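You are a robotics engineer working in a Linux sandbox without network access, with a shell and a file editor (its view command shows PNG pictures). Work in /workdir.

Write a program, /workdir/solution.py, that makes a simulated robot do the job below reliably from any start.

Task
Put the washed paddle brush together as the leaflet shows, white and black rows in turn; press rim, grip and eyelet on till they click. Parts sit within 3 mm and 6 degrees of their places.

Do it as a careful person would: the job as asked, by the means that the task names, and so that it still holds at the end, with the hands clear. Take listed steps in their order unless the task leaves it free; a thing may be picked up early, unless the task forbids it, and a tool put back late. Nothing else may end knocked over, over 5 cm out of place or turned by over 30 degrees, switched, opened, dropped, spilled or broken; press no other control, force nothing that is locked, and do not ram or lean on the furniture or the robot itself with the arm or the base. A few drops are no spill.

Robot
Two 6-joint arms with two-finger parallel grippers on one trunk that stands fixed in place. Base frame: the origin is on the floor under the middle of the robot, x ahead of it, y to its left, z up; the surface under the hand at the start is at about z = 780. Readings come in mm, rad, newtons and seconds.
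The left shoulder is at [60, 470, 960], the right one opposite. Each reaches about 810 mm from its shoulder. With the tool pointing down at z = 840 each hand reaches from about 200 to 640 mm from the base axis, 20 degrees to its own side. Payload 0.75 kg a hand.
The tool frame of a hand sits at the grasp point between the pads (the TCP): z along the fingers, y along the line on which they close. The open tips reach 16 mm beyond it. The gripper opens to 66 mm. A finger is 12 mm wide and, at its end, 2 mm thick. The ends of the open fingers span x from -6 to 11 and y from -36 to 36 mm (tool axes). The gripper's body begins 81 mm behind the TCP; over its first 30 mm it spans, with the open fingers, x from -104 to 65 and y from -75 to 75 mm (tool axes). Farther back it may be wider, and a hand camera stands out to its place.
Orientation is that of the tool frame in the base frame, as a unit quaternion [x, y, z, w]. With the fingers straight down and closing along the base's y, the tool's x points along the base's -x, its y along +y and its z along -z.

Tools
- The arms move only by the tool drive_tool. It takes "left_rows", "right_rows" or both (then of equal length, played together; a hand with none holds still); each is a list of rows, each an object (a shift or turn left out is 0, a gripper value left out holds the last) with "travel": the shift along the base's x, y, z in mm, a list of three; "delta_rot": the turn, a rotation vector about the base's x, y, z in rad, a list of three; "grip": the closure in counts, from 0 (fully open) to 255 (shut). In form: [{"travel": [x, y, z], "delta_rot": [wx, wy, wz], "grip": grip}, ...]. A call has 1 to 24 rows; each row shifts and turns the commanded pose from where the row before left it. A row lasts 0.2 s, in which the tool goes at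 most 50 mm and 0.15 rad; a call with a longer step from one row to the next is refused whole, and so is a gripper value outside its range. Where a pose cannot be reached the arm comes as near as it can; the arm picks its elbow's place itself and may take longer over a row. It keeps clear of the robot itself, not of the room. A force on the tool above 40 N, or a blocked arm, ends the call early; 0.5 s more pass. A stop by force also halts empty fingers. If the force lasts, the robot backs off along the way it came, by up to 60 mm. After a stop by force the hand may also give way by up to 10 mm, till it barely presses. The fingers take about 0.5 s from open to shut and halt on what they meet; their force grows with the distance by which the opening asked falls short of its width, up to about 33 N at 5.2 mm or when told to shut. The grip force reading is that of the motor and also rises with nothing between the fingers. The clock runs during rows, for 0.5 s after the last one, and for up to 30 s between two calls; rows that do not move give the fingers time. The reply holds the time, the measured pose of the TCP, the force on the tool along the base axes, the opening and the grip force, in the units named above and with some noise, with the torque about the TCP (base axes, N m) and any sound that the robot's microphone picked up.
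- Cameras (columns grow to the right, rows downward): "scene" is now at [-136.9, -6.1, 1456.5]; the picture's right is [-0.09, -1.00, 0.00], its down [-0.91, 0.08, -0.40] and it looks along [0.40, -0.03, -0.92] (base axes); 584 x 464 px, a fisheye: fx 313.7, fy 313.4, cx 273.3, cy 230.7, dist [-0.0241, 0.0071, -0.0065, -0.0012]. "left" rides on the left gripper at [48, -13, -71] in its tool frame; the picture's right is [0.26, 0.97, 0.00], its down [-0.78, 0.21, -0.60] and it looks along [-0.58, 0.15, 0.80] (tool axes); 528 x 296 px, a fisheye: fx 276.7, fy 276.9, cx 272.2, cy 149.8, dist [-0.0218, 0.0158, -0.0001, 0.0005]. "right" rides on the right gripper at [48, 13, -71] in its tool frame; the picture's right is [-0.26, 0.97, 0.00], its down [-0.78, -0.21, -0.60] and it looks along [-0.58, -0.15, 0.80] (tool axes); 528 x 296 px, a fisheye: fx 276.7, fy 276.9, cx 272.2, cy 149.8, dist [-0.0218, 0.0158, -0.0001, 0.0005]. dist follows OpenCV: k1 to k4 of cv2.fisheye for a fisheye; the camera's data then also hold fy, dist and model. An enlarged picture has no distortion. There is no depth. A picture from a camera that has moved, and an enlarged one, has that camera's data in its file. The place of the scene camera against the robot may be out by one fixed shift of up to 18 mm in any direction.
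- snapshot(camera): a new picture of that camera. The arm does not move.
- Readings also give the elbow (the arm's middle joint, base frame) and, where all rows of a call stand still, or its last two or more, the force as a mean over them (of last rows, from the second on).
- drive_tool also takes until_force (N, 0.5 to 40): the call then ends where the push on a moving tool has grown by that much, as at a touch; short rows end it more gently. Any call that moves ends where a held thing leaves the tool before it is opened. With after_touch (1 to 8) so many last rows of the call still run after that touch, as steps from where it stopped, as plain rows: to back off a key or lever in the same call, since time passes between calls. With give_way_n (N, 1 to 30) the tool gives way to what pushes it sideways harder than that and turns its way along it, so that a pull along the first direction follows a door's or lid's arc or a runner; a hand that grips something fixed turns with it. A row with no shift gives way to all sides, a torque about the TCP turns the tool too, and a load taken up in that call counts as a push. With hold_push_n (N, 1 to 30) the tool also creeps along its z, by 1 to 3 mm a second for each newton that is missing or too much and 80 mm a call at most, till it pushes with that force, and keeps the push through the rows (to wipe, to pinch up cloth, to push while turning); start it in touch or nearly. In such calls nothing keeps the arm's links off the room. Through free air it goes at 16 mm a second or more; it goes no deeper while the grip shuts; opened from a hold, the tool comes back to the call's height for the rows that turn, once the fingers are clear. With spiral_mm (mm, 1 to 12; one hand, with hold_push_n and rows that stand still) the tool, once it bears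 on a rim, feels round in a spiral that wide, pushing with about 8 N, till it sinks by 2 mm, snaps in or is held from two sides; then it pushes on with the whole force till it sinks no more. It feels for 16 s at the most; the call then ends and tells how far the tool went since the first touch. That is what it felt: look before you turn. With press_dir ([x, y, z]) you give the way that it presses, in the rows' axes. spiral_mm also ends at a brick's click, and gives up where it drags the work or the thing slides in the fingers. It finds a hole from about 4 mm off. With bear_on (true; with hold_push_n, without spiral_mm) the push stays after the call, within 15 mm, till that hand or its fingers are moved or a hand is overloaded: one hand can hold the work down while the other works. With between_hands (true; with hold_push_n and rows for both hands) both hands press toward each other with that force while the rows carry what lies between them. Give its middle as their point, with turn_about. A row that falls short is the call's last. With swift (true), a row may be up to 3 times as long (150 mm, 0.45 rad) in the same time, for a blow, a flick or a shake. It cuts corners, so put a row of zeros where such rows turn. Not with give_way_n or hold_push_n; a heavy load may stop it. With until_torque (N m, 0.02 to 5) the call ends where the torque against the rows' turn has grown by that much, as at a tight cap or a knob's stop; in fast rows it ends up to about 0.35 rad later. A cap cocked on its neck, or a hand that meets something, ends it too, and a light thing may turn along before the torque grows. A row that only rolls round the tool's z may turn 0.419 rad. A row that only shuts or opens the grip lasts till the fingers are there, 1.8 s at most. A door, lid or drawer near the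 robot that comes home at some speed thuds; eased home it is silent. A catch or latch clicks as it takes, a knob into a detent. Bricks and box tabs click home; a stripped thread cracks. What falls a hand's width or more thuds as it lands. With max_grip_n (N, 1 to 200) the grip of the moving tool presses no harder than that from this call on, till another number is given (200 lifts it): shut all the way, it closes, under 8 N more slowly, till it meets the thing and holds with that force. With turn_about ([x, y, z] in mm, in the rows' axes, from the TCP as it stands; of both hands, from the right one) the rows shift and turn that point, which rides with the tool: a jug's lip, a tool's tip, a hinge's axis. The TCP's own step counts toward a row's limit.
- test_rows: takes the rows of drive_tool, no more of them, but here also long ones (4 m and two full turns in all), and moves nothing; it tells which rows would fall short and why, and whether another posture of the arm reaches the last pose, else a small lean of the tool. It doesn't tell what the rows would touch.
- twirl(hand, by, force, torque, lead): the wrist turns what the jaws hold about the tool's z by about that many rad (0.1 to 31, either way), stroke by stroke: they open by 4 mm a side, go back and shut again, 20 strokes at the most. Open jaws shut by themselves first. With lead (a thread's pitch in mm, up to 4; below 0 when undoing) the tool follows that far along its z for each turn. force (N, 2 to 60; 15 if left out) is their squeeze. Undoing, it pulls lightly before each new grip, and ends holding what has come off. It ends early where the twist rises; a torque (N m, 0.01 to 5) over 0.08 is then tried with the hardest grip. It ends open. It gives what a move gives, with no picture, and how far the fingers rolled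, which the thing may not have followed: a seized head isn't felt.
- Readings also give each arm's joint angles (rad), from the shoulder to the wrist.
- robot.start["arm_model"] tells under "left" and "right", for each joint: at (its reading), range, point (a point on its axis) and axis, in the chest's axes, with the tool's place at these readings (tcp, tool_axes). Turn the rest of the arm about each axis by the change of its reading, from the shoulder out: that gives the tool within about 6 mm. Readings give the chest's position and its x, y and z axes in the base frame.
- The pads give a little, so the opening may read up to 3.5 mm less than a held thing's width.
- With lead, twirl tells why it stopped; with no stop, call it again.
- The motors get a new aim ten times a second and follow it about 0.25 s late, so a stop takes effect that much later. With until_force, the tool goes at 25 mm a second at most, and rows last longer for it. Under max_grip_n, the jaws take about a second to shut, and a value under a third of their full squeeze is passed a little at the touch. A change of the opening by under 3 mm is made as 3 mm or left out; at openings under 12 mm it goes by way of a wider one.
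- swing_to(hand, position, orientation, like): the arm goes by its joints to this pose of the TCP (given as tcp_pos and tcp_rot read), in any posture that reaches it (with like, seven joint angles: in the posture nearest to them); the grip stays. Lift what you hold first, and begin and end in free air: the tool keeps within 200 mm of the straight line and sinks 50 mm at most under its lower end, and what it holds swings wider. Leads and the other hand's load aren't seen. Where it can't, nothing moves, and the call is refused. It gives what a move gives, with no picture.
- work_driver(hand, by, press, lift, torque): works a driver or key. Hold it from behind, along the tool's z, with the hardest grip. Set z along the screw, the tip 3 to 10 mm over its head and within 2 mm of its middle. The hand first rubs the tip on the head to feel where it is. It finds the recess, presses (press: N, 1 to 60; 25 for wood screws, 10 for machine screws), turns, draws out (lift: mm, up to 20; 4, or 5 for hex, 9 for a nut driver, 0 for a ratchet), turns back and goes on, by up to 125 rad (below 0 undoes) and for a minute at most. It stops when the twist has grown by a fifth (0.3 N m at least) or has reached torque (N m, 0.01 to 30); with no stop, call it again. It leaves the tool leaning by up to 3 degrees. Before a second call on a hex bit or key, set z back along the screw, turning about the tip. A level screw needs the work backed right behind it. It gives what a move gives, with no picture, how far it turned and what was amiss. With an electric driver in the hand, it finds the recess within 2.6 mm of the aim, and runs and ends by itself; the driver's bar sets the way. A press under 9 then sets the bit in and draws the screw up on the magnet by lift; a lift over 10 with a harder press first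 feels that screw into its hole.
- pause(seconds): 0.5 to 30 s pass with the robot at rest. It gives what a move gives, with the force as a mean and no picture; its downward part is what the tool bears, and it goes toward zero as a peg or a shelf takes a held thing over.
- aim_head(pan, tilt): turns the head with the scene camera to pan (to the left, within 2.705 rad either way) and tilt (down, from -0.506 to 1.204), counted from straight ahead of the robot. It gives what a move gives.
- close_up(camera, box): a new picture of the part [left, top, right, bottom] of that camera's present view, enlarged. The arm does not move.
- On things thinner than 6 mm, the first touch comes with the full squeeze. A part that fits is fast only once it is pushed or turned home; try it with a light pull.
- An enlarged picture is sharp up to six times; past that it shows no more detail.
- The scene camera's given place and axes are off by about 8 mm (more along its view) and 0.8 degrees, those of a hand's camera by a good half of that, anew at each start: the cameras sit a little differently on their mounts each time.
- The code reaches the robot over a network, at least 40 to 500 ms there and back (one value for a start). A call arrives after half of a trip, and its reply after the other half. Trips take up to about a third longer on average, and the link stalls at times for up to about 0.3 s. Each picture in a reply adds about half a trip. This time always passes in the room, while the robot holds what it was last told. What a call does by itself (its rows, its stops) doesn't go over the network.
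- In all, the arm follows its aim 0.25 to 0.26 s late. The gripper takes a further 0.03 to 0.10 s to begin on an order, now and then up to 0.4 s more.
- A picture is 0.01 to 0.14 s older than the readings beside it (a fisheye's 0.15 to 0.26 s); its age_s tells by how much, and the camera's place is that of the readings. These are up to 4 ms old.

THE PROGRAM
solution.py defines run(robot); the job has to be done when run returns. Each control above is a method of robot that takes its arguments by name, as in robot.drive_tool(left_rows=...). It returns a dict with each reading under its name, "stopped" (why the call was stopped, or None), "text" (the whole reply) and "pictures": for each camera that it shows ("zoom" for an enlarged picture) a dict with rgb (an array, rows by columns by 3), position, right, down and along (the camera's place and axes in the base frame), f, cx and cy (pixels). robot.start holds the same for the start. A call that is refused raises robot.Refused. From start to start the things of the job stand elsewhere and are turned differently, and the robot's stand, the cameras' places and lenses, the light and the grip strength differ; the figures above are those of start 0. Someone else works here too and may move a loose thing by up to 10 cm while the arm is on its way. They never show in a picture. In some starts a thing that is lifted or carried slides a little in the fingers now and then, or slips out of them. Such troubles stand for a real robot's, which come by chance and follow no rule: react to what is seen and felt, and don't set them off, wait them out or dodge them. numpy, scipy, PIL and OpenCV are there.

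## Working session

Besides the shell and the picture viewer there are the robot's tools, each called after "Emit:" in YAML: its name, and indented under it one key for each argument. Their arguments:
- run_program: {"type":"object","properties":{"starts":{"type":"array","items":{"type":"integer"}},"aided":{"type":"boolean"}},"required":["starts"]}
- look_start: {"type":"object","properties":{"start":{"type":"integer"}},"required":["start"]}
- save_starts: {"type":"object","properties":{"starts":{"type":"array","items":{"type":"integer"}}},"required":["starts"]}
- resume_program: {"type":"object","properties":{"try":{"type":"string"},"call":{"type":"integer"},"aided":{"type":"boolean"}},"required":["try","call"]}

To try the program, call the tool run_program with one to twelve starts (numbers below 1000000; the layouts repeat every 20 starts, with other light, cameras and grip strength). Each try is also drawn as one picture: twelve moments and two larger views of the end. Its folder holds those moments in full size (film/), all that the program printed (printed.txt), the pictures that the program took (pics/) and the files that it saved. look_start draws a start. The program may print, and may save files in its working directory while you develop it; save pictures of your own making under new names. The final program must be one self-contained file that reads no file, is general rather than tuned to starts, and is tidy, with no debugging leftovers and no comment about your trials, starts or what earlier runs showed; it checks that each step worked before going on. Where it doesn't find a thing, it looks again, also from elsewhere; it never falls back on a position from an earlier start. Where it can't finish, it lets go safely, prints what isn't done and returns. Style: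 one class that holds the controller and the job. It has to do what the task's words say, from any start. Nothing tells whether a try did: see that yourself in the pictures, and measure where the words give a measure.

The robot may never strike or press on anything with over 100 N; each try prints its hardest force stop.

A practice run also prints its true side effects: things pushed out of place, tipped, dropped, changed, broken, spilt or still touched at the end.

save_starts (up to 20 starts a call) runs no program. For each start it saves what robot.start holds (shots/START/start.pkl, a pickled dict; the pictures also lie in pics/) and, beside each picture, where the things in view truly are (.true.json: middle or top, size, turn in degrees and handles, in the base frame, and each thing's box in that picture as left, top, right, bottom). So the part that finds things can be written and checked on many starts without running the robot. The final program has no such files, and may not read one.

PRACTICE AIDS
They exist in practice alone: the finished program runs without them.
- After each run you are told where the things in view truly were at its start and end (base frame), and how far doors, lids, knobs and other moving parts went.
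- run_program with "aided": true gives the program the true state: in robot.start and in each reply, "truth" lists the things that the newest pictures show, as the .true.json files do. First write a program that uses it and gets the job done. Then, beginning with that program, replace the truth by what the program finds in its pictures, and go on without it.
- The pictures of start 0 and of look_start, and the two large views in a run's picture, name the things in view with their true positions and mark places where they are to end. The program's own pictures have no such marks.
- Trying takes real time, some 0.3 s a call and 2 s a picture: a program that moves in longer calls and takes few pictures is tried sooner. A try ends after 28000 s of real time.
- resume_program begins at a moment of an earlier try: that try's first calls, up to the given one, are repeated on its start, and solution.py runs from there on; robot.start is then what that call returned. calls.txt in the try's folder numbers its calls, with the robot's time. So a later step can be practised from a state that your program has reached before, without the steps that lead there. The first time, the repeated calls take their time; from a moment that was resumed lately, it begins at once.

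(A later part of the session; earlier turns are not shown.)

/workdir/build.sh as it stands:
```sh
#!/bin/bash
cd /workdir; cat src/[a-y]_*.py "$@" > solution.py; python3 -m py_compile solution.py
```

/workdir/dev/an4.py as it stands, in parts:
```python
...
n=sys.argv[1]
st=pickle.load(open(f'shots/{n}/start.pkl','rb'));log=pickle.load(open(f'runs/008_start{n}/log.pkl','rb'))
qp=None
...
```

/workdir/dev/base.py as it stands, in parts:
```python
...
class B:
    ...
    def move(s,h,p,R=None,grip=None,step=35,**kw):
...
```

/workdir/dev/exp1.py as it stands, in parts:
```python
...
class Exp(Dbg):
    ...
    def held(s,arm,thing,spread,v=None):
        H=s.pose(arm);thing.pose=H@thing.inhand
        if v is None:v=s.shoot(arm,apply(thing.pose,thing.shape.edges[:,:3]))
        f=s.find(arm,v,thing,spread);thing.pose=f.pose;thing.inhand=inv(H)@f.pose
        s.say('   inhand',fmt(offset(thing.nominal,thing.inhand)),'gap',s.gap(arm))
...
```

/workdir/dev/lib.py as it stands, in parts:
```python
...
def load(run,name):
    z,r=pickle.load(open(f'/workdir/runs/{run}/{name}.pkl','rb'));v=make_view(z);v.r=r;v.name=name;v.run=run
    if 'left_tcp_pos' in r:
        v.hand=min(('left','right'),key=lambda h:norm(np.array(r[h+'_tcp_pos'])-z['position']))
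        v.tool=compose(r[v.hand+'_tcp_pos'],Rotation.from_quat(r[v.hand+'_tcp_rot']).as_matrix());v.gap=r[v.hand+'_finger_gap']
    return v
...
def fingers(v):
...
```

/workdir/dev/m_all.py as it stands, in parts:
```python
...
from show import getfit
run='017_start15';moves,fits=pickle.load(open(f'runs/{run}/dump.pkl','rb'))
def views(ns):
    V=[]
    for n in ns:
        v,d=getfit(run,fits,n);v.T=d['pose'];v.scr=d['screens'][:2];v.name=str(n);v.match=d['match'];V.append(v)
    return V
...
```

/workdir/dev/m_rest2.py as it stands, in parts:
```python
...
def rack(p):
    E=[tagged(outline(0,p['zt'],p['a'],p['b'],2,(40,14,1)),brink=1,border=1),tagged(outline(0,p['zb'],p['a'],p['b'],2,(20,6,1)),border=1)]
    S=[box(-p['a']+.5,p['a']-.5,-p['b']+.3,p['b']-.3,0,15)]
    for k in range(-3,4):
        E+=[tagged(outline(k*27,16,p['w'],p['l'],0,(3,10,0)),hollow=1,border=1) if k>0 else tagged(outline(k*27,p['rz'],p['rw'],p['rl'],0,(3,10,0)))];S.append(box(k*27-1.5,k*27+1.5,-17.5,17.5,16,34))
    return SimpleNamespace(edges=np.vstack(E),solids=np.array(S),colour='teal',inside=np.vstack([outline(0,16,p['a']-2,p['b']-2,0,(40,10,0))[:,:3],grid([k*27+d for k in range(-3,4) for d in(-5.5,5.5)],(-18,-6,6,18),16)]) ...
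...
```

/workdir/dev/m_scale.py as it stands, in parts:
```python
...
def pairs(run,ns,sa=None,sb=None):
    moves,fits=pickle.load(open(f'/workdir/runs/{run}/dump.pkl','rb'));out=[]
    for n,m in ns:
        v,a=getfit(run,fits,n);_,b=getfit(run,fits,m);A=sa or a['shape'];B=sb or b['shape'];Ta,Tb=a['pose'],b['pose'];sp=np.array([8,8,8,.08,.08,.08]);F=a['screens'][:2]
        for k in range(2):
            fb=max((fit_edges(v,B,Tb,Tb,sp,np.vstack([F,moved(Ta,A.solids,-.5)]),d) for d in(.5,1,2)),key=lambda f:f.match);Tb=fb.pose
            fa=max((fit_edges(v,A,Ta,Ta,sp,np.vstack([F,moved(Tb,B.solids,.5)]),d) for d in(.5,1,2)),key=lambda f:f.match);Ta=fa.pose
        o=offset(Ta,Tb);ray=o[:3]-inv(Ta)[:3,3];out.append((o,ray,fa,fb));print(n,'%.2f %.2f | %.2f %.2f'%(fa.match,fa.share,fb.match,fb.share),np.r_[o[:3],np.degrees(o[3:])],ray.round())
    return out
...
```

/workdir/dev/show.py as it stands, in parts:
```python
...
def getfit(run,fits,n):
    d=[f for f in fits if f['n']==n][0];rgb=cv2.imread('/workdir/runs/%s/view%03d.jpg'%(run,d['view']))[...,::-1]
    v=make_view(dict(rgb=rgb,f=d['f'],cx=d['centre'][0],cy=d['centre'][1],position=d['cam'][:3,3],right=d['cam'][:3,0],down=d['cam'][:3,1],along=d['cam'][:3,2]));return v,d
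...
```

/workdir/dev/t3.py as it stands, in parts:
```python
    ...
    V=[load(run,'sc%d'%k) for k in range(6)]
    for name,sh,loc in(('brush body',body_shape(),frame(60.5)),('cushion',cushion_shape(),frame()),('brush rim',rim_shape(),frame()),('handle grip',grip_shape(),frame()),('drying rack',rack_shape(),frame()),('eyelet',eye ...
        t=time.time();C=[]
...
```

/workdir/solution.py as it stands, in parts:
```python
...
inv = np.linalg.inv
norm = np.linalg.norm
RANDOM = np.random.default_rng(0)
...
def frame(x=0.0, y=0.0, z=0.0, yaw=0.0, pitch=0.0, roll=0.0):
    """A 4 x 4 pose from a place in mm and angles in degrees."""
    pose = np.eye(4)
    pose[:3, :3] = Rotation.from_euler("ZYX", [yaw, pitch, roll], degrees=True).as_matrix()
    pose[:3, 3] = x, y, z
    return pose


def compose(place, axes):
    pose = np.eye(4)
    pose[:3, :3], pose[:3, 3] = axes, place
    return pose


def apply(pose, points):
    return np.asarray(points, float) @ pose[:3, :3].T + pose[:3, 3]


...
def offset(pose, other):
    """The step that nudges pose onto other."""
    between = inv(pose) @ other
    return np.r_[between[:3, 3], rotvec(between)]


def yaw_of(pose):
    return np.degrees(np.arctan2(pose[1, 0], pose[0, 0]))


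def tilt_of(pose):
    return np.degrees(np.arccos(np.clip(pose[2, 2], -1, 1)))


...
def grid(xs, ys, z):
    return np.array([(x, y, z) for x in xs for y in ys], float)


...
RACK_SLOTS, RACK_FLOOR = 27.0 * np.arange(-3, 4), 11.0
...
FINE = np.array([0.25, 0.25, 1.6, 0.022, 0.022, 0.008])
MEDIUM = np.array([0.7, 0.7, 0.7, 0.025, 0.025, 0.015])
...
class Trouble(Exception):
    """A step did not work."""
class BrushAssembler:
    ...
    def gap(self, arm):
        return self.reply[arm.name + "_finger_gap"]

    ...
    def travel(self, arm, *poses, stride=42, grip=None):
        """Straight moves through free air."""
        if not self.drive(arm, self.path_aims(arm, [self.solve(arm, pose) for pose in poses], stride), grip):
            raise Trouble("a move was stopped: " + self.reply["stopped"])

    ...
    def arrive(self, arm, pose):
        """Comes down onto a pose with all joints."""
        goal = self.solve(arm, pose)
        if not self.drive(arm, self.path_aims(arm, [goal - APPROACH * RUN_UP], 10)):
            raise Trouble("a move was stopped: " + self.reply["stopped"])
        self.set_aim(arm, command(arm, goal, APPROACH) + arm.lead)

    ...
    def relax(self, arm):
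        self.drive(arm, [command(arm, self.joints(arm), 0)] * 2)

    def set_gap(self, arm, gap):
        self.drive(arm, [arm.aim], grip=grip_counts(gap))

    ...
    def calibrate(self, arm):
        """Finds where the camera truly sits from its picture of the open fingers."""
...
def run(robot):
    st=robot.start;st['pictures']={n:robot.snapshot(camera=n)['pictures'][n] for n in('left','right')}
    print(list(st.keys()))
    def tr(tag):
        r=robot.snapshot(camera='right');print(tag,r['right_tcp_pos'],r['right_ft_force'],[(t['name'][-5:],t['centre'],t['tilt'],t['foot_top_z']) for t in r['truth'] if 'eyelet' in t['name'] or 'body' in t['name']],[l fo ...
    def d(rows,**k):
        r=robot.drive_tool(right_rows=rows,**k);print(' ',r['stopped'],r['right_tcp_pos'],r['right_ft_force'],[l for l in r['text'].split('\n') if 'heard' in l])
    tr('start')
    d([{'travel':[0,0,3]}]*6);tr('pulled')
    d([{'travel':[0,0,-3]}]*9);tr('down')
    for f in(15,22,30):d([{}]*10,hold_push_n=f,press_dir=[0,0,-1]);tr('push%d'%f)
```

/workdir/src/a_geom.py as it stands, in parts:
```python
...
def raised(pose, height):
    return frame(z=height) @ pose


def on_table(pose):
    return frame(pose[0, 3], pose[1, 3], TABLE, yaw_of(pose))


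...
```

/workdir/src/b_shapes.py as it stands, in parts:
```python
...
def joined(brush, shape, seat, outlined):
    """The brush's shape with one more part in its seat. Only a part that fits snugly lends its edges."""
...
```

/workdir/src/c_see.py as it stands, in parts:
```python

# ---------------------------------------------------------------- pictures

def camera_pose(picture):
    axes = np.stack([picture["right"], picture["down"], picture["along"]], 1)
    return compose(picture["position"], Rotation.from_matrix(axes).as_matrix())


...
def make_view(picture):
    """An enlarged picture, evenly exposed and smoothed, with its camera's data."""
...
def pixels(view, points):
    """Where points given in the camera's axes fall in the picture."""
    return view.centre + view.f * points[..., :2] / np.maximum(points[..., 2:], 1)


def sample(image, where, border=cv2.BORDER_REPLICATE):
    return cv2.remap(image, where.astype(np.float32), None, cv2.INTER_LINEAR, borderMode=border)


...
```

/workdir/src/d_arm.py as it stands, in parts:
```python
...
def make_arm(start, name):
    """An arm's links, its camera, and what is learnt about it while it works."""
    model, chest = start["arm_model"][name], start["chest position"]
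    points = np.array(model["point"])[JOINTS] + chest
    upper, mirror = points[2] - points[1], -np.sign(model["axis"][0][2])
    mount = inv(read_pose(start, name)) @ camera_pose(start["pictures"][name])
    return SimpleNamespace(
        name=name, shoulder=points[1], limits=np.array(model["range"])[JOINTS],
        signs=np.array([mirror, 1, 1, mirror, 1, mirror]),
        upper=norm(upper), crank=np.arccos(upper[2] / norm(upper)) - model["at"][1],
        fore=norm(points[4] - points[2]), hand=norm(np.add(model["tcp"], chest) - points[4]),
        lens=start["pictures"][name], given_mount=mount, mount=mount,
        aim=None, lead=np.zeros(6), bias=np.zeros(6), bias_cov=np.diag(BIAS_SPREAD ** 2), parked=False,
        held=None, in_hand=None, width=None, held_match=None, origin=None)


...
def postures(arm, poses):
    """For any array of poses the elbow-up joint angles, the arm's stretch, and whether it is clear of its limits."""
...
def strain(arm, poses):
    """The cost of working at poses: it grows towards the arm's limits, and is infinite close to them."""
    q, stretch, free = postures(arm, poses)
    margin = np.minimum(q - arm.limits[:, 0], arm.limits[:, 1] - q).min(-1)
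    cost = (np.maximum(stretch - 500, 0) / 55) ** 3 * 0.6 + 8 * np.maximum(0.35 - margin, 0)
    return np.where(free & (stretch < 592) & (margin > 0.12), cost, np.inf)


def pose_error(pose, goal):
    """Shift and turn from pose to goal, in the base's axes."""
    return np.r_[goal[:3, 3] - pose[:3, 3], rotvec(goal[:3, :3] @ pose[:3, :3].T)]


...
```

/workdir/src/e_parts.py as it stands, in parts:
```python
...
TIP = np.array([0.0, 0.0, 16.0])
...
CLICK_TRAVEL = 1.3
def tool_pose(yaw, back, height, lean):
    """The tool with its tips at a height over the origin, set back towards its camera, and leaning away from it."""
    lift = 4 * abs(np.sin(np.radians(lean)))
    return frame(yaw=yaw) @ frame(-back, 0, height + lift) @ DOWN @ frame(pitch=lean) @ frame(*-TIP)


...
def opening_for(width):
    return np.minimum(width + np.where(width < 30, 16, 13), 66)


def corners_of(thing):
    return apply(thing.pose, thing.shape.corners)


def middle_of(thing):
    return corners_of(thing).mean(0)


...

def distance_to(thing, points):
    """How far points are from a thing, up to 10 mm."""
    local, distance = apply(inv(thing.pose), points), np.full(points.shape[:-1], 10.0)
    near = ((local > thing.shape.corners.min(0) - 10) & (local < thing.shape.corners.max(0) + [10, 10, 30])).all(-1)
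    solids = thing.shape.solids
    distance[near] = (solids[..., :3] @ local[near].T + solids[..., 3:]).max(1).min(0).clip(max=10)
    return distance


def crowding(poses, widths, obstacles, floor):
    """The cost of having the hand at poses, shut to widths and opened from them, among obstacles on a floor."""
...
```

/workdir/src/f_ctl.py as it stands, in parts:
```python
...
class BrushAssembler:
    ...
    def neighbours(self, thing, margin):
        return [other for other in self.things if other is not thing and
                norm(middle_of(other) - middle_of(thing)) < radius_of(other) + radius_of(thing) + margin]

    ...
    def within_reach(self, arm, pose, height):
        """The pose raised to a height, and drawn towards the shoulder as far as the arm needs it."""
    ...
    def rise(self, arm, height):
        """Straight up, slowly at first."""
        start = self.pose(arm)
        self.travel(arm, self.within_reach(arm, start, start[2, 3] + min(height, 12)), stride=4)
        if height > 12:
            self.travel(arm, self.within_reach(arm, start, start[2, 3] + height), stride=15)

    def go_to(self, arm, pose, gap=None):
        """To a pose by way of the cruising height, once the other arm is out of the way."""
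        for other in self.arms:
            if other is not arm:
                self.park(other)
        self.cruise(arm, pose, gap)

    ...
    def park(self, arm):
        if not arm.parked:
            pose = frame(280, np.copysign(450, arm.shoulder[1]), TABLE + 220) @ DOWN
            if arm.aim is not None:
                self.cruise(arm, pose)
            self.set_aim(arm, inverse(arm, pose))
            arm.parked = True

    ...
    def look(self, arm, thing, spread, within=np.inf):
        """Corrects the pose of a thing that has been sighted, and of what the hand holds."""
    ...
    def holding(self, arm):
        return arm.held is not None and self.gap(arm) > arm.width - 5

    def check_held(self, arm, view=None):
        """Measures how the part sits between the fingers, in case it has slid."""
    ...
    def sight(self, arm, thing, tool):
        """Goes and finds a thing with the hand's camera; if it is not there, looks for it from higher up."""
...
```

```bash
cd /workdir; cat > src/g_job.py <<'E'

    # ------------------------------------------------------------ the view from the head

    def overview(self):
        """The whole table as one sharp picture, seen straight down from the scene camera."""
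        for arm in self.arms:
            self.park(arm)
        self.call("aim_head", pan=0.0, tilt=0.8)
        lens = self.call("snapshot", camera="scene")["pictures"]["scene"]
        into = inv(camera_pose(lens))
        return mosaic([self.close_up("scene", lens, apply(into, grid((x, x + 350), (y, y + 350), TABLE)))
                       for x in (AREA[0], AREA[0] + 350) for y in AREA[1] + np.array([0, 350, 700])])

    def survey(self, things):
        self.overview()

    # ------------------------------------------------------------ planning

    def free_spots(self, thing):
        """Poses on the bare table with room for a thing and for the fingers."""
        yaws = range(0, thing.shape.period or 1, 15)
        turned = np.array([frame(yaw=yaw) for yaw in yaws])
        places = grid(AREA[0] + np.arange(0, 600, 16), AREA[1] + np.arange(0, 1050, 16), TABLE)
        room = self.bare.copy()
        for other in self.things:
            if other is not thing and not other.host:
                cv2.fillConvexPoly(room, footprint(other), 0)
        room = cv2.distanceTransform(room, cv2.DIST_L2, 5)
        places = places[room[tuple((places[:, :2] - AREA).astype(int).T)] > 25]
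        spots = np.tile(turned, (len(places), 1, 1))
        spots[:, :3, 3] = np.repeat(places, len(turned), 0)
        rim = thing.shape.edges[:, :3][::len(thing.shape.edges) // 60]
        cells = rim @ spots[:, :2, :3].transpose(0, 2, 1) + spots[:, None, :2, 3] - AREA
        clear = sample(room, cells[..., ::-1], cv2.BORDER_CONSTANT).min(1)
        return spots[clear > 20], 2 * np.exp(-(clear[clear > 20] - 20) / 8)

    def reach_costs(self, poses):
        return np.array([strain(arm, poses) for arm in self.arms])

    def table_costs(self, thing):
        """Free spots, and the cost of holding a thing there by arm, spot and grasp."""
        (spots, tightness), grasps = self.free_spots(thing), thing.grasps
        costs = grasps.costs + crowding(grasps.poses, grasps.widths, [], 0)
        return spots, costs + tightness[:, None] + self.reach_costs(spots[:, None] @ grasps.poses)

    def seat_costs(self, part, body_poses):
        """The cost of setting a part in, by arm, pose of the body, seat and grasp."""
        brush, costs = SimpleNamespace(shape=self.body.shape, pose=np.eye(4)), []
        for seat in part.seats:
            poses = seat @ part.grasps.poses
            facing = 0 if part.name[:3] in ("row", "rim", "eye") else poses[:, 0, 0] < 0
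            costs.append(facing + crowding(raised(poses, 1), part.grasps.widths, [brush], 0)
                         + self.reach_costs(body_poses[:, None] @ poses))
        return part.grasps.costs + np.stack(costs, 2)

    def supply(self, thing, ferry=True):
        """By arm and grasp, the least cost of getting a thing into the hand, and the first move to that end.

        A move is an arm, a grasp, and the spot where the thing is set down to be taken anew, if any.
        """
        grasps, floor = thing.grasps, min(TABLE, corners_of(thing)[:, 2].min())
        poses = thing.pose @ grasps.poses
        leans = np.degrees(np.arccos(-poses[:, 2, 2].clip(-1, 1)))
        direct = (crowding(poses, grasps.widths, self.neighbours(thing, 120), floor) + (leans / 40) ** 2
                  + np.where(leans < 55, thing.shunned, np.inf) + self.reach_costs(poses))
        ferried = np.full(direct.shape, np.inf)
        if ferry and not thing.host:
            spots, there = self.table_costs(thing)
            bring = direct[:, None] + there
            onward = bring.min((0, 2))[:, None] + MOVE_COST + there - grasps.costs
            ferried = onward.min(1, initial=np.inf)

        def first_move(side, index):
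            if direct[side, index] <= ferried[side, index]:
                return self.arms[side], index, None
            spot = onward[side, :, index].argmin()
            side, index = np.unravel_index(bring[:, spot].argmin(), direct.shape)
            return self.arms[side], index, spots[spot]

        return np.minimum(direct, ferried), first_move

    def plan(self, thing, goal_costs):
        """The cost of getting a thing to a goal that costs so much by arm and grasp, and the first move."""
        for ferry in (False, True):
            costs, first_move = self.supply(thing, ferry)
            total = costs + goal_costs
            if total.min() < MOVE_COST + 2:
                break
        return total.min(), first_move(*np.unravel_index(total.argmin(), total.shape))

    def work_spot(self, parts):
        """Where the body lies best for these parts, the first of which can't wait. None if it may stay."""
        spots, there = self.table_costs(self.body)
        moving = MOVE_COST + (self.supply(self.body)[0][:, None] + there).min((0, 2))
        keep = np.argsort(moving)[:min(np.isfinite(moving).sum(), 4000)]
        spots, total = np.concatenate([[self.body.pose], spots[keep]]), np.r_[0, moving[keep]]
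        for part in parts:
            costs = (self.supply(part)[0][:, None, None] + self.seat_costs(part, spots)).min((0, 2, 3))
            total += np.minimum(costs, 1000 if part is parts[0] else 25)
            keep = np.argsort(total)[:1500]
            spots, total = spots[keep], total[keep]
        return None if np.allclose(spots[0], self.body.pose) else spots[0]

    # ------------------------------------------------------------ picking up and setting down

    def take(self, thing, goal_costs):
        """Picks a thing up for a goal, ferrying it first if need be. Gives the arm, or None if there is no way."""
        guide, looked = thing.host or thing, []
        for _ in range(8):
            cost, (arm, index, spot) = self.plan(thing, goal_costs())
            if cost > 40:
                if thing.host or thing.seen_by:
                    return None
                arm = min(self.arms, key=lambda arm: norm(middle_of(thing) - arm.shoulder))
                self.sight(arm, guide, on_table(thing.pose) @ tool_pose(0, 0, 0, 10))
            elif looked[-1:] != [arm.name]:
                self.sight(arm, guide, thing.pose @ thing.grasps.poses[index])
                looked.append(arm.name)
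            else:
                self.pick(arm, thing, index)
                if spot is None:
                    arm.index = index
                    return arm
                self.put(arm, spot)
                looked = []
        raise Trouble(f"no grasp for the {thing.name} was found")

    def pick(self, arm, thing, index):
        guide, grasp, width = thing.host or thing, thing.grasps.poses[index], thing.grasps.widths[index]
        similar = norm(thing.grasps.poses[:, :3, 1] - grasp[:3, 1], axis=1) < 0.3
        thing.shunned = thing.shunned + similar * 0.5 + (np.arange(len(similar)) == index)
        above = max(corners_of(thing)[:, 2].max() - apply(thing.pose @ grasp, TIP)[2], 0) + 7

        self.go_to(arm, self.within_reach(arm, thing.pose @ grasp, (thing.pose @ grasp)[2, 3] + above + 25),
                   opening_for(width))
        self.look(arm, guide, LOOSE, 130)
        self.travel(arm, raised(thing.pose @ grasp, above), stride=15)
        self.look(arm, guide, NEAR, 130)
        self.arrive(arm, raised(thing.pose @ grasp, 0.5))
        for _ in range(3):
            self.settle(arm, thing.pose @ grasp, TIP, MEDIUM, tries=5)
            self.look(arm, guide, NEAR, 130)
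            miss = offset(thing.pose @ grasp @ frame(*TIP), self.pose(arm) @ frame(*TIP))[:3]
            if norm(miss) < 1.6:
                break
        if norm(miss) > 3:
            raise Trouble(f"the fingers do not get down to the {thing.name}")

        in_hand = inv(self.pose(arm)) @ thing.pose
        self.set_gap(arm, 0)
        if not width - 5 < self.gap(arm) < width + 2:
            self.set_gap(arm, opening_for(width))
            thing.host = None
            raise Trouble(f"the fingers did not close on the {thing.name}")
        arm.held, arm.in_hand, arm.width, arm.origin = thing, in_hand, width, (thing.host, thing.seat, thing.pose)
        thing.host, thing.shunned = None, thing.shunned * 0.5
        self.rise(arm, 42)
        self.check_held(arm)

    def let_go(self, arm):
        thing = arm.held
        thing.pose, thing.seen_by = self.pose(arm) @ arm.in_hand, arm
        arm.held = None
        self.set_gap(arm, opening_for(arm.width))
        self.rise(arm, 30)

    def put(self, arm, spot):
        """Sets what the hand holds down on the table."""
        self.go_to(arm, self.within_reach(arm, spot @ inv(arm.in_hand), (spot @ inv(arm.in_hand))[2, 3] + 30))
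        self.check_held(arm)
        goal = spot @ inv(arm.in_hand)
        self.arrive(arm, raised(goal, 7))
        height = apply(goal, TIP)[2]
        for depth in (2, 6, 10):
            self.sink(arm, height - depth, TIP)
            if apply(self.pose(arm), TIP)[2] > height - depth + 2:
                break
        self.let_go(arm)

    def insert(self, arm, host, seat):
        """Sets what the hand holds into a seat of the body or the rack, and lets go of it there."""
        part = arm.held

        def goal(height):
            return raised(host.pose @ seat, height) @ inv(arm.in_hand)

        def height_now():
            return offset(host.pose @ seat, self.pose(arm) @ arm.in_hand)[2]

        self.sight(arm, host, goal(0))
        self.go_to(arm, self.within_reach(arm, goal(0), goal(30)[2, 3]))
        self.look(arm, host, LOOSE, 180)
        self.travel(arm, goal(19), stride=8)
        self.look(arm, host, NEAR, 180)
        rest = CLICK_TRAVEL if part.presses else 0
        for attempt in range(5):
            dither = frame(*RANDOM.normal(0, 0.25 * attempt, 2))
            self.arrive(arm, goal(part.depth + 4))
            self.look(arm, host, NEAR, 180)
            for tolerance in (2, 1):
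                self.settle(arm, dither @ goal(part.depth - 0.5), arm.in_hand[:3, 3],
                            FINE * np.r_[np.full(2, max(tolerance, part.slack)), 1, 1, 1, part.slack], 3.5)
                if tolerance > part.slack:
                    self.look(arm, host, NEAR, 180)
            self.sink(arm, (host.pose @ seat)[2, 3] + rest - 2, arm.in_hand[:3, 3])
            if not self.holding(arm) or height_now() < rest + 0.6 * (part.depth - rest):
                return self.let_go(arm)
            self.rise(arm, part.depth + 6 - height_now())
        raise Trouble(f"the {part.name} does not go in")

    # ------------------------------------------------------------ the job

    def seat_error(self, arm, part):
        """Looks at a part that has been let go: its nearest seat, and how far it is from that."""
        view = self.look(arm, self.body, NEAR * [1.3, 1.3, 1, 1, 1, 1], 180)
        seat = min(part.seats, key=lambda seat: norm(offset(self.body.pose @ seat, part.pose)[3:]))
        prior = raised(self.body.pose @ seat, CLICK_TRAVEL if part.presses else 0)
        fit = self.fit(arm, view, part, np.array([1.5, 1.5, 1.5, 0.04, 0.04, 0.02]), prior)
        part.pose = fit.pose
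        return seat, offset(prior, fit.pose), fit.match

    def press_home(self, arm, part, seat):
        """Presses on a part with the fingertips, harder each time, till it clicks."""
        poses = self.body.pose @ seat @ part.presses.poses
        turned = norm(poses[:, :3, 0] - self.pose(arm)[:3, 0], axis=1)
        brush = SimpleNamespace(shape=self.body.shape, pose=self.body.pose)
        index = np.argmin(part.presses.costs + strain(arm, poses) + turned
                          + crowding(poses, part.presses.widths, [brush], TABLE))

        def goal(height):
            return raised(self.body.pose @ seat @ part.presses.poses[index], CLICK_TRAVEL + height)

        clicks = self.clicks
        self.travel(arm, goal(28), stride=20, gap=part.presses.widths[index])
        self.look(arm, self.body, NEAR, 180)
        self.arrive(arm, goal(4))
        self.look(arm, self.body, NEAR, 180)
        self.settle(arm, goal(0), TIP, MEDIUM * [1, 1, 2.5, 1, 1, 2], 3.5)
        self.sink(arm, apply(goal(-3), TIP)[2], TIP)
        for force in (14, 21, 27, 32, 36):
            if self.clicks > clicks:
                break
            self.press(arm, force, TIP)
        self.relax(arm)
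        self.rise(arm, 30)

    def move_body(self, spot):
        """Takes the body to a spot, after clearing away what lies on it."""
        if self.body.seen_by is None:
            arm = min(self.arms, key=lambda arm: norm(middle_of(self.body) - arm.shoulder))
            self.sight(arm, self.body, self.body.pose @ tool_pose(90, 0, 0, 10))
        for part in self.parts:
            if not part.host and distance_to(self.body, apply(part.pose, part.shape.edges[:, :3])).min() < 2.5:
                arm = self.take(part, lambda: self.table_costs(part)[1].min(1, initial=np.inf))
                if arm:
                    spots, costs = self.table_costs(part)
                    self.put(arm, spots[costs[self.arms.index(arm), :, arm.index].argmin()])
                    return
        grasps = self.body.grasps
        arm = self.take(self.body, lambda: grasps.costs + crowding(grasps.poses, grasps.widths, [], 0)
                        + self.reach_costs(spot @ grasps.poses))
        if arm is None:
            raise Trouble("the body cannot be moved")
        self.put(arm, spot)
        return True

    def arrange(self):
        for _ in range(4):
            spot = self.work_spot(self.parts)
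            if spot is None or self.move_body(spot):
                return

    def fit_part(self, part):
        """One try at putting a part into the brush. True once it is in."""
        def goal_costs():
            return self.seat_costs(part, self.body.pose[None])[:, 0]

        arm = next((arm for arm in self.arms if arm.held is part), None)
        arm = arm or self.take(part, lambda: goal_costs().min(1))
        if arm is None:
            self.arrange()
            return False
        clicks = self.clicks
        self.insert(arm, self.body, part.seats[goal_costs()[self.arms.index(arm), :, arm.index].argmin()])
        for _ in range(3):
            seat, error, match = self.seat_error(arm, part)
            if part.presses and self.clicks > clicks or not part.presses and (
                    norm(error[:2]) < 2 and error[2] < 0.55 * part.depth and match > 0.3):
                self.body.shape = joined(self.body.shape, part.shape, seat, part.shape.colour is not None)
                return True
            if not part.presses or norm(error[:2]) > 2 or error[2] > 2:
                break
            self.press_home(arm, part, seat)
        raise Trouble(f"the {part.name} is not in its place")

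    def recover(self, trouble):
        """Gets the hands clear after a trouble, and looks for what is missing."""
        for arm in self.arms:
            arm.lead[:] = 0
            if arm.parked:
                continue
            if arm.held and not self.holding(arm):
                arm.held.pose = on_table(self.pose(arm) @ arm.in_hand)
                arm.held.seen_by, arm.held = None, None
            self.relax(arm)
            if self.pose(arm)[2, 3] < TABLE + CRUISE - 20:
                self.rise(arm, 25)
            if arm.held and (trouble.missing or arm.held is self.body):
                self.put_back(arm)
        if trouble.missing:
            trouble.missing.absent.append(middle_of(trouble.missing))
            self.survey([trouble.missing])

    def put_back(self, arm):
        part, (host, seat, pose) = arm.held, arm.origin
        if host:
            self.insert(arm, host, seat)
            part.host, part.pose = host, host.pose @ seat
        else:
            self.put(arm, pose)

    def persist(self, step, tries):
        """Repeats a step till it says that it is done, recovering from what goes wrong."""
        trouble = None
        for _ in range(tries):
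            try:
                if trouble:
                    self.recover(trouble)
                trouble = None
                if step():
                    return
            except Trouble as new:
                trouble = new
                self.note(new)
        raise trouble or Trouble("it cannot be reached")

    def note(self, trouble):
        print(f"{self.reply['time_s']:.0f} s: {trouble}")

    def assemble(self):
        for arm in self.arms:
            self.park(arm)
        for arm in self.arms:
            self.persist(lambda: self.calibrate(arm), 3)
        self.survey([self.body, self.rack, *(part for part in self.parts if part.name[:3] != "row")])
        while self.parts:
            if self.parts[0].name == "row 1":
                self.persist(lambda: self.arrange() or True, 6)
            self.persist(lambda: self.fit_part(self.parts[0]), 8)
            self.parts.pop(0)
        for arm in self.arms:
            self.park(arm)
E
python3 - <<'E'
s=open('/workdir/src/c_see.py').read()
s+='''

AREA, AREA_SIZE = np.array([140.0, -600.0]), (700, 1050)


def mosaic(views):
    """Joins enlarged pictures from one place into one that looks straight down on the whole area."""
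    pose, scale = compose(views[0].pose[:3, 3], [[0, 1, 0], [1, 0, 0], [0, 0, -1]]), 1.5
    points = np.stack(np.broadcast_arrays(AREA[0] + np.arange(0, AREA_SIZE[0], 1 / scale)[:, None],
                                          AREA[1] + np.arange(0, AREA_SIZE[1], 1 / scale), TABLE), 2)
    total, weights = 0, 1e-6
    for view in views:
        where = pixels(view, apply(inv(view.pose), points))
        weight = np.minimum(where, view.size - 1 - where).min(2, keepdims=True).clip(0, 40) ** 2
        total, weights = total + weight * sample(view.rgb.astype("f4"), where), weights + weight
    cy, cx = (pose[:2, 3] - AREA) * scale
    return make_view({"rgb": total / weights, "f": scale * (pose[2, 3] - TABLE), "cx": cx, "cy": cy,
                      "position": pose[:3, 3], "right": pose[:3, 0], "down": pose[:3, 1], "along": pose[:3, 2]})
'''
open('/workdir/src/c_see.py','w').write(s)
s=open('/workdir/src/e_parts.py').read()
s=s.replace('''def distance_to(''','''def footprint(thing):
    """A thing's outline in the cells of the table's map."""
    return cv2.convexHull((corners_of(thing)[:, 1::-1] - AREA[::-1]).astype(np.int32))


def distance_to(''')
open('/workdir/src/e_parts.py','w').write(s)
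s=open('/workdir/src/d_arm.py').read().replace('held=None, in_hand=None,','held=None, index=None, in_hand=None,');open('/workdir/src/d_arm.py','w').write(s)
E
cat > dev/debug.py <<'E'

import pickle as _pk, sys as _sys, traceback as _tb, time as _time
np.set_printoptions(suppress=True,linewidth=170,precision=1)
def fmt(o):return np.r_[o[:3],np.degrees(o[3:])]
def xyw(T):return '(%.0f %.0f %.0f y%.0f t%.0f)'%(*T[:3,3],yaw_of(T),tilt_of(T))
KEYS=(('brush body','body',frame(60.5)),('cushion','cushion',frame()),('brush rim','rim',frame()),('handle grip','grip',frame()),('eyelet','eyelet',frame()),('drying rack','rack',frame()))
class Dbg(BrushAssembler):
    def __init__(s,robot):
        s.log=open('log.txt','w');s.nview=0;s.nfit=0;s.fits=[];s.ncall=0;s.truth={};s.nsurvey=0;s.settles=[];s.shapes={}
        super().__init__(robot)
    def say(s,*a):print('%.0f'%s.reply['time_s'],*a,file=s.log,flush=True)
    def note(s,t):s.say('TROUBLE',t,'call',s.ncall);super().note(t)
    def call(s,c,**k):
        r=super().call(c,**k);s.ncall+=1
        for t in r.get('truth',[]):s.truth[t['name'] if 'row' not in t['name'] and 'hairb' not in t['name'] else (t['name'],round(t['centre'][1]/20))]=t
        extra=[l for l in r['text'].split('\n') if l.startswith('heard')]
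        if extra or r['stopped']:s.say('   !',_sys._getframe(2).f_code.co_name,r['stopped'],extra)
        return r
    def close_up(s,*a):
        v=super().close_up(*a);s.nview+=1;v.n=s.nview;cv2.imwrite('view%03d.jpg'%v.n,v.rgb[...,::-1],[1,95]);return v
    def settle(s,arm,goal,point,tol,hover=0.,**k):
        n=super().settle(arm,goal,point,tol,hover,**k);s.settles.append(n);s.say('   settle',n,fmt(pose_error(s.pose(arm)@frame(*point),goal@frame(*point))));return n
    def fit(s,arm,view,thing,spread,prior=None):
        global locate
        L=locate;got=[]
        def spy(*a,**kw):
            f=L(*a,**kw);got.append((a,f.pose.copy()));return f
        locate=spy
        try:fit=super().fit(arm,view,thing,spread,prior)
        finally:locate=L
        (v,sh,pr,sp,scr),T=got[-1];s.nfit+=1
        s.say('   fit',s.nfit,_sys._getframe(1).f_code.co_name[:5],thing.name,'%.2f %.2f'%(fit.match,fit.share),fmt(offset(thing.pose,fit.pose)))
        s.fits.append(dict(n=s.nfit,view=view.n,name=thing.name,f=v.f,centre=v.centre,cam=v.pose,shape=sh,prior=pr,spread=sp,screens=scr.astype('f4'),pose=T,match=fit.match))
        return fit
    def pick(s,arm,thing,i):
        G=thing.grasps.poses[i];s.say('PICK',arm.name,thing.name,xyw(thing.pose),'grasp',i,'lean',i%9*10-40,'stretch %.0f'%postures(arm,thing.pose@G)[1],'call',s.ncall)
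        super().pick(arm,thing,i);s.say(' held',s.gap(arm),fmt(offset(inv(G),arm.in_hand)))
    def put(s,arm,spot):
        t=arm.held;s.say('PUT',t.name,xyw(spot));super().put(arm,spot);s.say(' put',fmt(offset(spot,t.pose)))
    def insert(s,arm,host,seat):
        s.say('INSERT',arm.held.name,xyw(host.pose),'stretch %.0f'%postures(arm,host.pose@seat@inv(arm.in_hand))[1],'call',s.ncall);s.target=host,seat;super().insert(arm,host,seat)
    def sink(s,arm,h,p):
        super().sink(arm,h,p);who=_sys._getframe(1).f_code.co_name
        s.say(' sunk',who,fmt(offset(s.target[0].pose@s.target[1],s.pose(arm)@arm.in_hand)) if who=='insert' else '%.1f'%(apply(s.pose(arm),p)[2]-h),s.reply[arm.name+'_ft_force'][2])
    def press(s,arm,f,p):
        a=apply(s.pose(arm),p);super().press(arm,f,p);s.say(' press',f,apply(s.pose(arm),p)-a,s.reply[arm.name+'_ft_force'])
    def seat_error(s,arm,part):
        r=super().seat_error(arm,part);s.say(' seat',part.name,fmt(r[1]),'%.2f'%r[2]);return r
    def work_spot(s,parts):
        t=_time.time();r=super().work_spot(parts);s.say('SPOT',None if r is None else xyw(r),'%.0fs'%(_time.time()-t));return r
    def overview(s):
        v=super().overview();s.nsurvey+=1;cv2.imwrite('over%d.png'%s.nsurvey,v.rgb[...,::-1].round().astype('u1'));_pk.dump((v.f,v.centre,v.pose,s.truth),open('over%d.pkl'%s.nsurvey,'wb'));return v
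    def dump(s):_pk.dump((None,s.fits),open('dump.pkl','wb'))
def from_truth(s,things,truth,noise):
    P={}
    for t in truth:
        if 'foot_top_z' not in t:continue
        T=frame(t['centre'][0],t['centre'][1],TABLE,t['yaw'])
        for key,name,loc in KEYS:
            if key in t['name']:P[name]=frame(*noise)@T@loc
        if 'board' in t['name']:board=t['centre']
    for t in things:
        if t.name in P:t.pose=P[t.name];t.seen_by=None
    if s.rack in things:
        for r,x in zip([p for p in s.parts if p.name[:3]=='row'],RACK_SLOTS):r.host=s.rack;r.seat=frame(x,0,11,90);r.pose=s.rack.pose@r.seat
    if s.bare is None:
        s.bare=np.zeros(AREA_SIZE,'u1');X,Y=np.mgrid[:700,:1050]+AREA[:,None,None];x,y=board[:2]
        s.bare[(X>x-178)&(X<x+160)&(Y>y-115)&(Y<440)&~((abs(X-x)<125)&(abs(Y-y)<85))]=1
        for t in truth:
            if 'hairbrush' in t['name']:s.bare[(abs(X-t['centre'][0])<120)&(abs(Y-t['centre'][1])<40)]=0
class Aided(Dbg):
    def survey(s,things):
        s.overview();from_truth(s,things,s.truth.values(),(8,-10) if s.scene_shift is None else (0,0));s.say('SURVEY',[t.name+xyw(t.pose) for t in things])
def run(robot):
    b=(Aided if 'truth' in robot.start else Dbg)(robot)
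    try:b.assemble();print('done',np.mean(b.settles).round(1))
    except Exception: b.say(_tb.format_exc());print(_tb.format_exc()[-160:])
    b.dump()
E
cat > dev/t4.py <<'E'
import sys,json,time,pickle,io
exec(open('solution.py').read())
class R:pass
for n in map(int,sys.argv[1:]):
    r=R();r.start=pickle.load(open(f'shots/{n}/start.pkl','rb'));b=BrushAssembler(r)
    truth=[x for c in('scene','left','right') for x in json.load(open(f'shots/{n}/pics/000_{c}.true.json'))['things']]
    if n==3:truth.append(dict(name='board',centre=[380,-185],yaw=0,foot_top_z=0))
    if n==11:truth.append(dict(name='eyelet',centre=[560,-300],yaw=0,foot_top_z=0))
    from_truth(b,[b.body,b.rack,*b.parts],truth,(0,0));out=[]
    for t in truth:
        for key,name,loc in KEYS:
            if key in t['name'] and t['foot_top_z']:
                th=[x for x in b.things if x.name==name][0];th.pose[2,3]=t['centre'][2]-th.shape.height/2 if name not in('body','rack') else 780
    for p in list(b.parts):
        for k in range(2):
            if p.name=='row 1' and not k or k:
                t=time.time();sp=b.work_spot(b.parts);out.append('[%s %.0fs]'%(None if sp is None else xyw(sp),time.time()-t))
                if sp is not None:b.body.pose=sp
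            c,(arm,i,spot)=b.plan(p,b.seat_costs(p,b.body.pose[None])[:,0].min(1))
            if c<=40:break
        out.append('%s:%.0f%s%d%s'%(p.name[:3].replace('row','r'),c,arm.name[0],i%9*10-40,'' if spot is None else '>%d,%d'%tuple(spot[:2,3])))
        b.body.shape=joined(b.body.shape,p.shape,p.seats[0],p.shape.colour is not None);b.parts.pop(0)
    print(n,*out,flush=True)
E
./build.sh dev/debug.py; (python3 dev/t4.py 0 1 2 3 4 5 6 7 8 9 > v/p1.txt 2>&1 & python3 dev/t4.py 10 11 12 13 14 15 16 17 18 19 > v/p2.txt 2>&1; wait); cat v/p1.txt v/p2.txt
```

```text
0 [(364 -8 780 y-90 t0) 2s] cus:infl-40 [None 2s] r:0l10 r:0l10 r:0l20 r:1l20 r:1l0 r:2l10 r:2l10 rim:1r0 gri:1l0 eye:5r20>444,-8
1 cus:2r0 [(556 344 780 y30 t0) 4s] r:0l10 r:0l10 r:0l10 r:0l10 r:2l10 r:2l10 r:3l10 rim:19r10>508,-88 [None 3s] gri:infl-40 eye:6r10>396,-72
2 cus:1r0 [(332 -24 780 y150 t0) 4s] r:1l20 r:1l10 r:1l10 r:0l10 r:2l-10 r:2l-10 r:1l0 rim:1r0 gri:1r0 eye:1r20
3 cus:2r0 [(268 104 780 y90 t0) 3s] r:0l10 r:0l10 r:0l10 r:0l10 r:1l0 r:1l0 r:1l0 rim:2r20 gri:1r10 eye:1r10
4 cus:4r-10 [(380 -24 780 y150 t0) 3s] r:2l20 r:1l20 r:1l10 r:1l10 r:4l-20 r:2l-10 r:2l-10 rim:1r0 gri:3r-10 eye:2r20
5 cus:1r0 [(300 72 780 y90 t0) 3s] r:0l10 r:0l10 r:0l10 r:0l10 r:1l0 r:1l0 r:1l0 rim:1r20 gri:2r0 eye:1r10
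6 cus:9l-20 [(460 136 780 y45 t0) 2s] r:0l10 r:0l10 r:0l10 r:0l10 r:1l0 r:1l0 r:1l0 rim:11r20>460,-24 gri:4r30 eye:3l30
7 cus:1r0 [(284 -40 780 y150 t0) 3s] r:1l20 r:1l10 r:1l10 r:0l0 r:2l-10 r:2l-10 r:1l0 rim:1r0 gri:1r0 eye:1r10
8 cus:1r0 [(316 8 780 y90 t0) 3s] r:1l10 r:0l10 r:0l0 r:0l10 r:1l0 r:1l0 r:1l0 rim:1r10 gri:5r30 eye:2r30
9 cus:1r0 [(252 -56 780 y-90 t0) 1s] r:0l10 r:0l10 r:0l20 r:1l20 r:1l0 r:2l-10 r:2l-10 rim:1r0 gri:1l0 eye:1l10
10 cus:17l-40 [(364 56 780 y90 t0) 4s] r:1l10 r:0l0 r:0l10 r:0l10 r:1l0 r:1l0 r:1l0 rim:2r20 gri:1r0 eye:1r10
11 cus:10r-30 [(300 -56 780 y90 t0) 3s] r:2l20 r:1l20 r:1l10 r:1l10 r:3l-10 r:2l-10 r:2l0 rim:1r0 gri:4r10 eye:1r10
12 cus:2r-10 [(412 24 780 y90 t0) 3s] r:2l20 r:1l10 r:1l10 r:1l10 r:3l-10 r:2l-10 r:2l0 rim:2r20 gri:14r-40 eye:1r10
13 [None 1s] cus:infl-10>588,344 [None 1s] [None 1s] r:infl-40 [None 1s] r:infl-40 [None 1s] r:infl-40 [None 1s] r:infl-40 [None 1s] r:infl-40 [None 1s] r:infl-40 [None 1s] r:infl-40 [None 1s] rim:infr20>444,-24 [None 1s] gri:infr20>428,-8 eye:6r20>428,-24
14 cus:1r0 [(332 -40 780 y150 t0) 3s] r:2l20 r:1l20 r:1l10 r:1l10 r:3l-10 r:2l-10 r:2l-10 rim:1r0 gri:1r0 eye:1r10
15 cus:2r0 [(268 -24 780 y135 t0) 3s] r:1l10 r:1l10 r:0l0 r:0l10 r:2l-10 r:1l0 r:1l0 rim:1r0 gri:1r0 eye:1r10
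16 cus:7l-20 [(380 72 780 y30 t0) 3s] r:0l10 r:0l10 r:0l10 r:0l10 r:1l0 r:1l0 r:1l0 rim:3r30 gri:1r10 eye:1r10
17 cus:2r-10 [(300 8 780 y90 t0) 3s] r:1l10 r:0l10 r:0l0 r:0l10 r:1l0 r:1l0 r:1l0 rim:1r10 gri:1r0 eye:1r10
18 cus:4r-10 [(412 -56 780 y105 t0) 3s] r:4l30 r:3l30 r:2l20 r:1l20 r:7r30 r:5r30 r:4l-20 rim:1r10 gri:1r0 eye:1r10
19 cus:6r-20 [(396 -8 780 y90 t0) 2s] r:2l20 r:1l20 r:1l10 r:1l10 r:4l-20 r:2l-10 r:2l-10 rim:1r20 gri:2r20 eye:2r20
```

```bash
cd /workdir && ls && cat build.sh && wc -l src/* dev/*
```

```text
__pycache__
build.sh
dev
list.py
pics
runs
shots
solution.py
src
start0
v
#!/bin/bash
cd /workdir; cat src/[a-y]_*.py "$@" > solution.py; python3 -m py_compile solution.py
   144 src/a_geom.py
   140 src/b_shapes.py
   278 src/c_see.py
   135 src/d_arm.py
   106 src/e_parts.py
   382 src/f_ctl.py
   352 src/g_job.py
    14 dev/an1.py
    32 dev/an2.py
    23 dev/an3.py
    15 dev/an4.py
    10 dev/an5.py
     8 dev/an6.py
    69 dev/base.py
    26 dev/ctl0.py
    78 dev/debug.py
   108 dev/exp1.py
    24 dev/exp2.py
    20 dev/exp3.py
    64 dev/exp4.py
    11 dev/exp5.py
   165 dev/f_ctl_old.py
    28 dev/kin.py
    87 dev/lib.py
    19 dev/m_all.py
    42 dev/m_all2.py
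    28 dev/m_body.py
    20 dev/m_cush.py
    44 dev/m_fin.py
    21 dev/m_rest.py
    27 dev/m_rest2.py
     8 dev/m_rim.py
    14 dev/m_scale.py
    11 dev/mont.py
    12 dev/mv.py
    10 dev/pm.py
    10 dev/show.py
    13 dev/t1.py
    15 dev/t2.py
    19 dev/t3.py
    23 dev/t4.py
   100 dev/vis0.py
  2755 total
```

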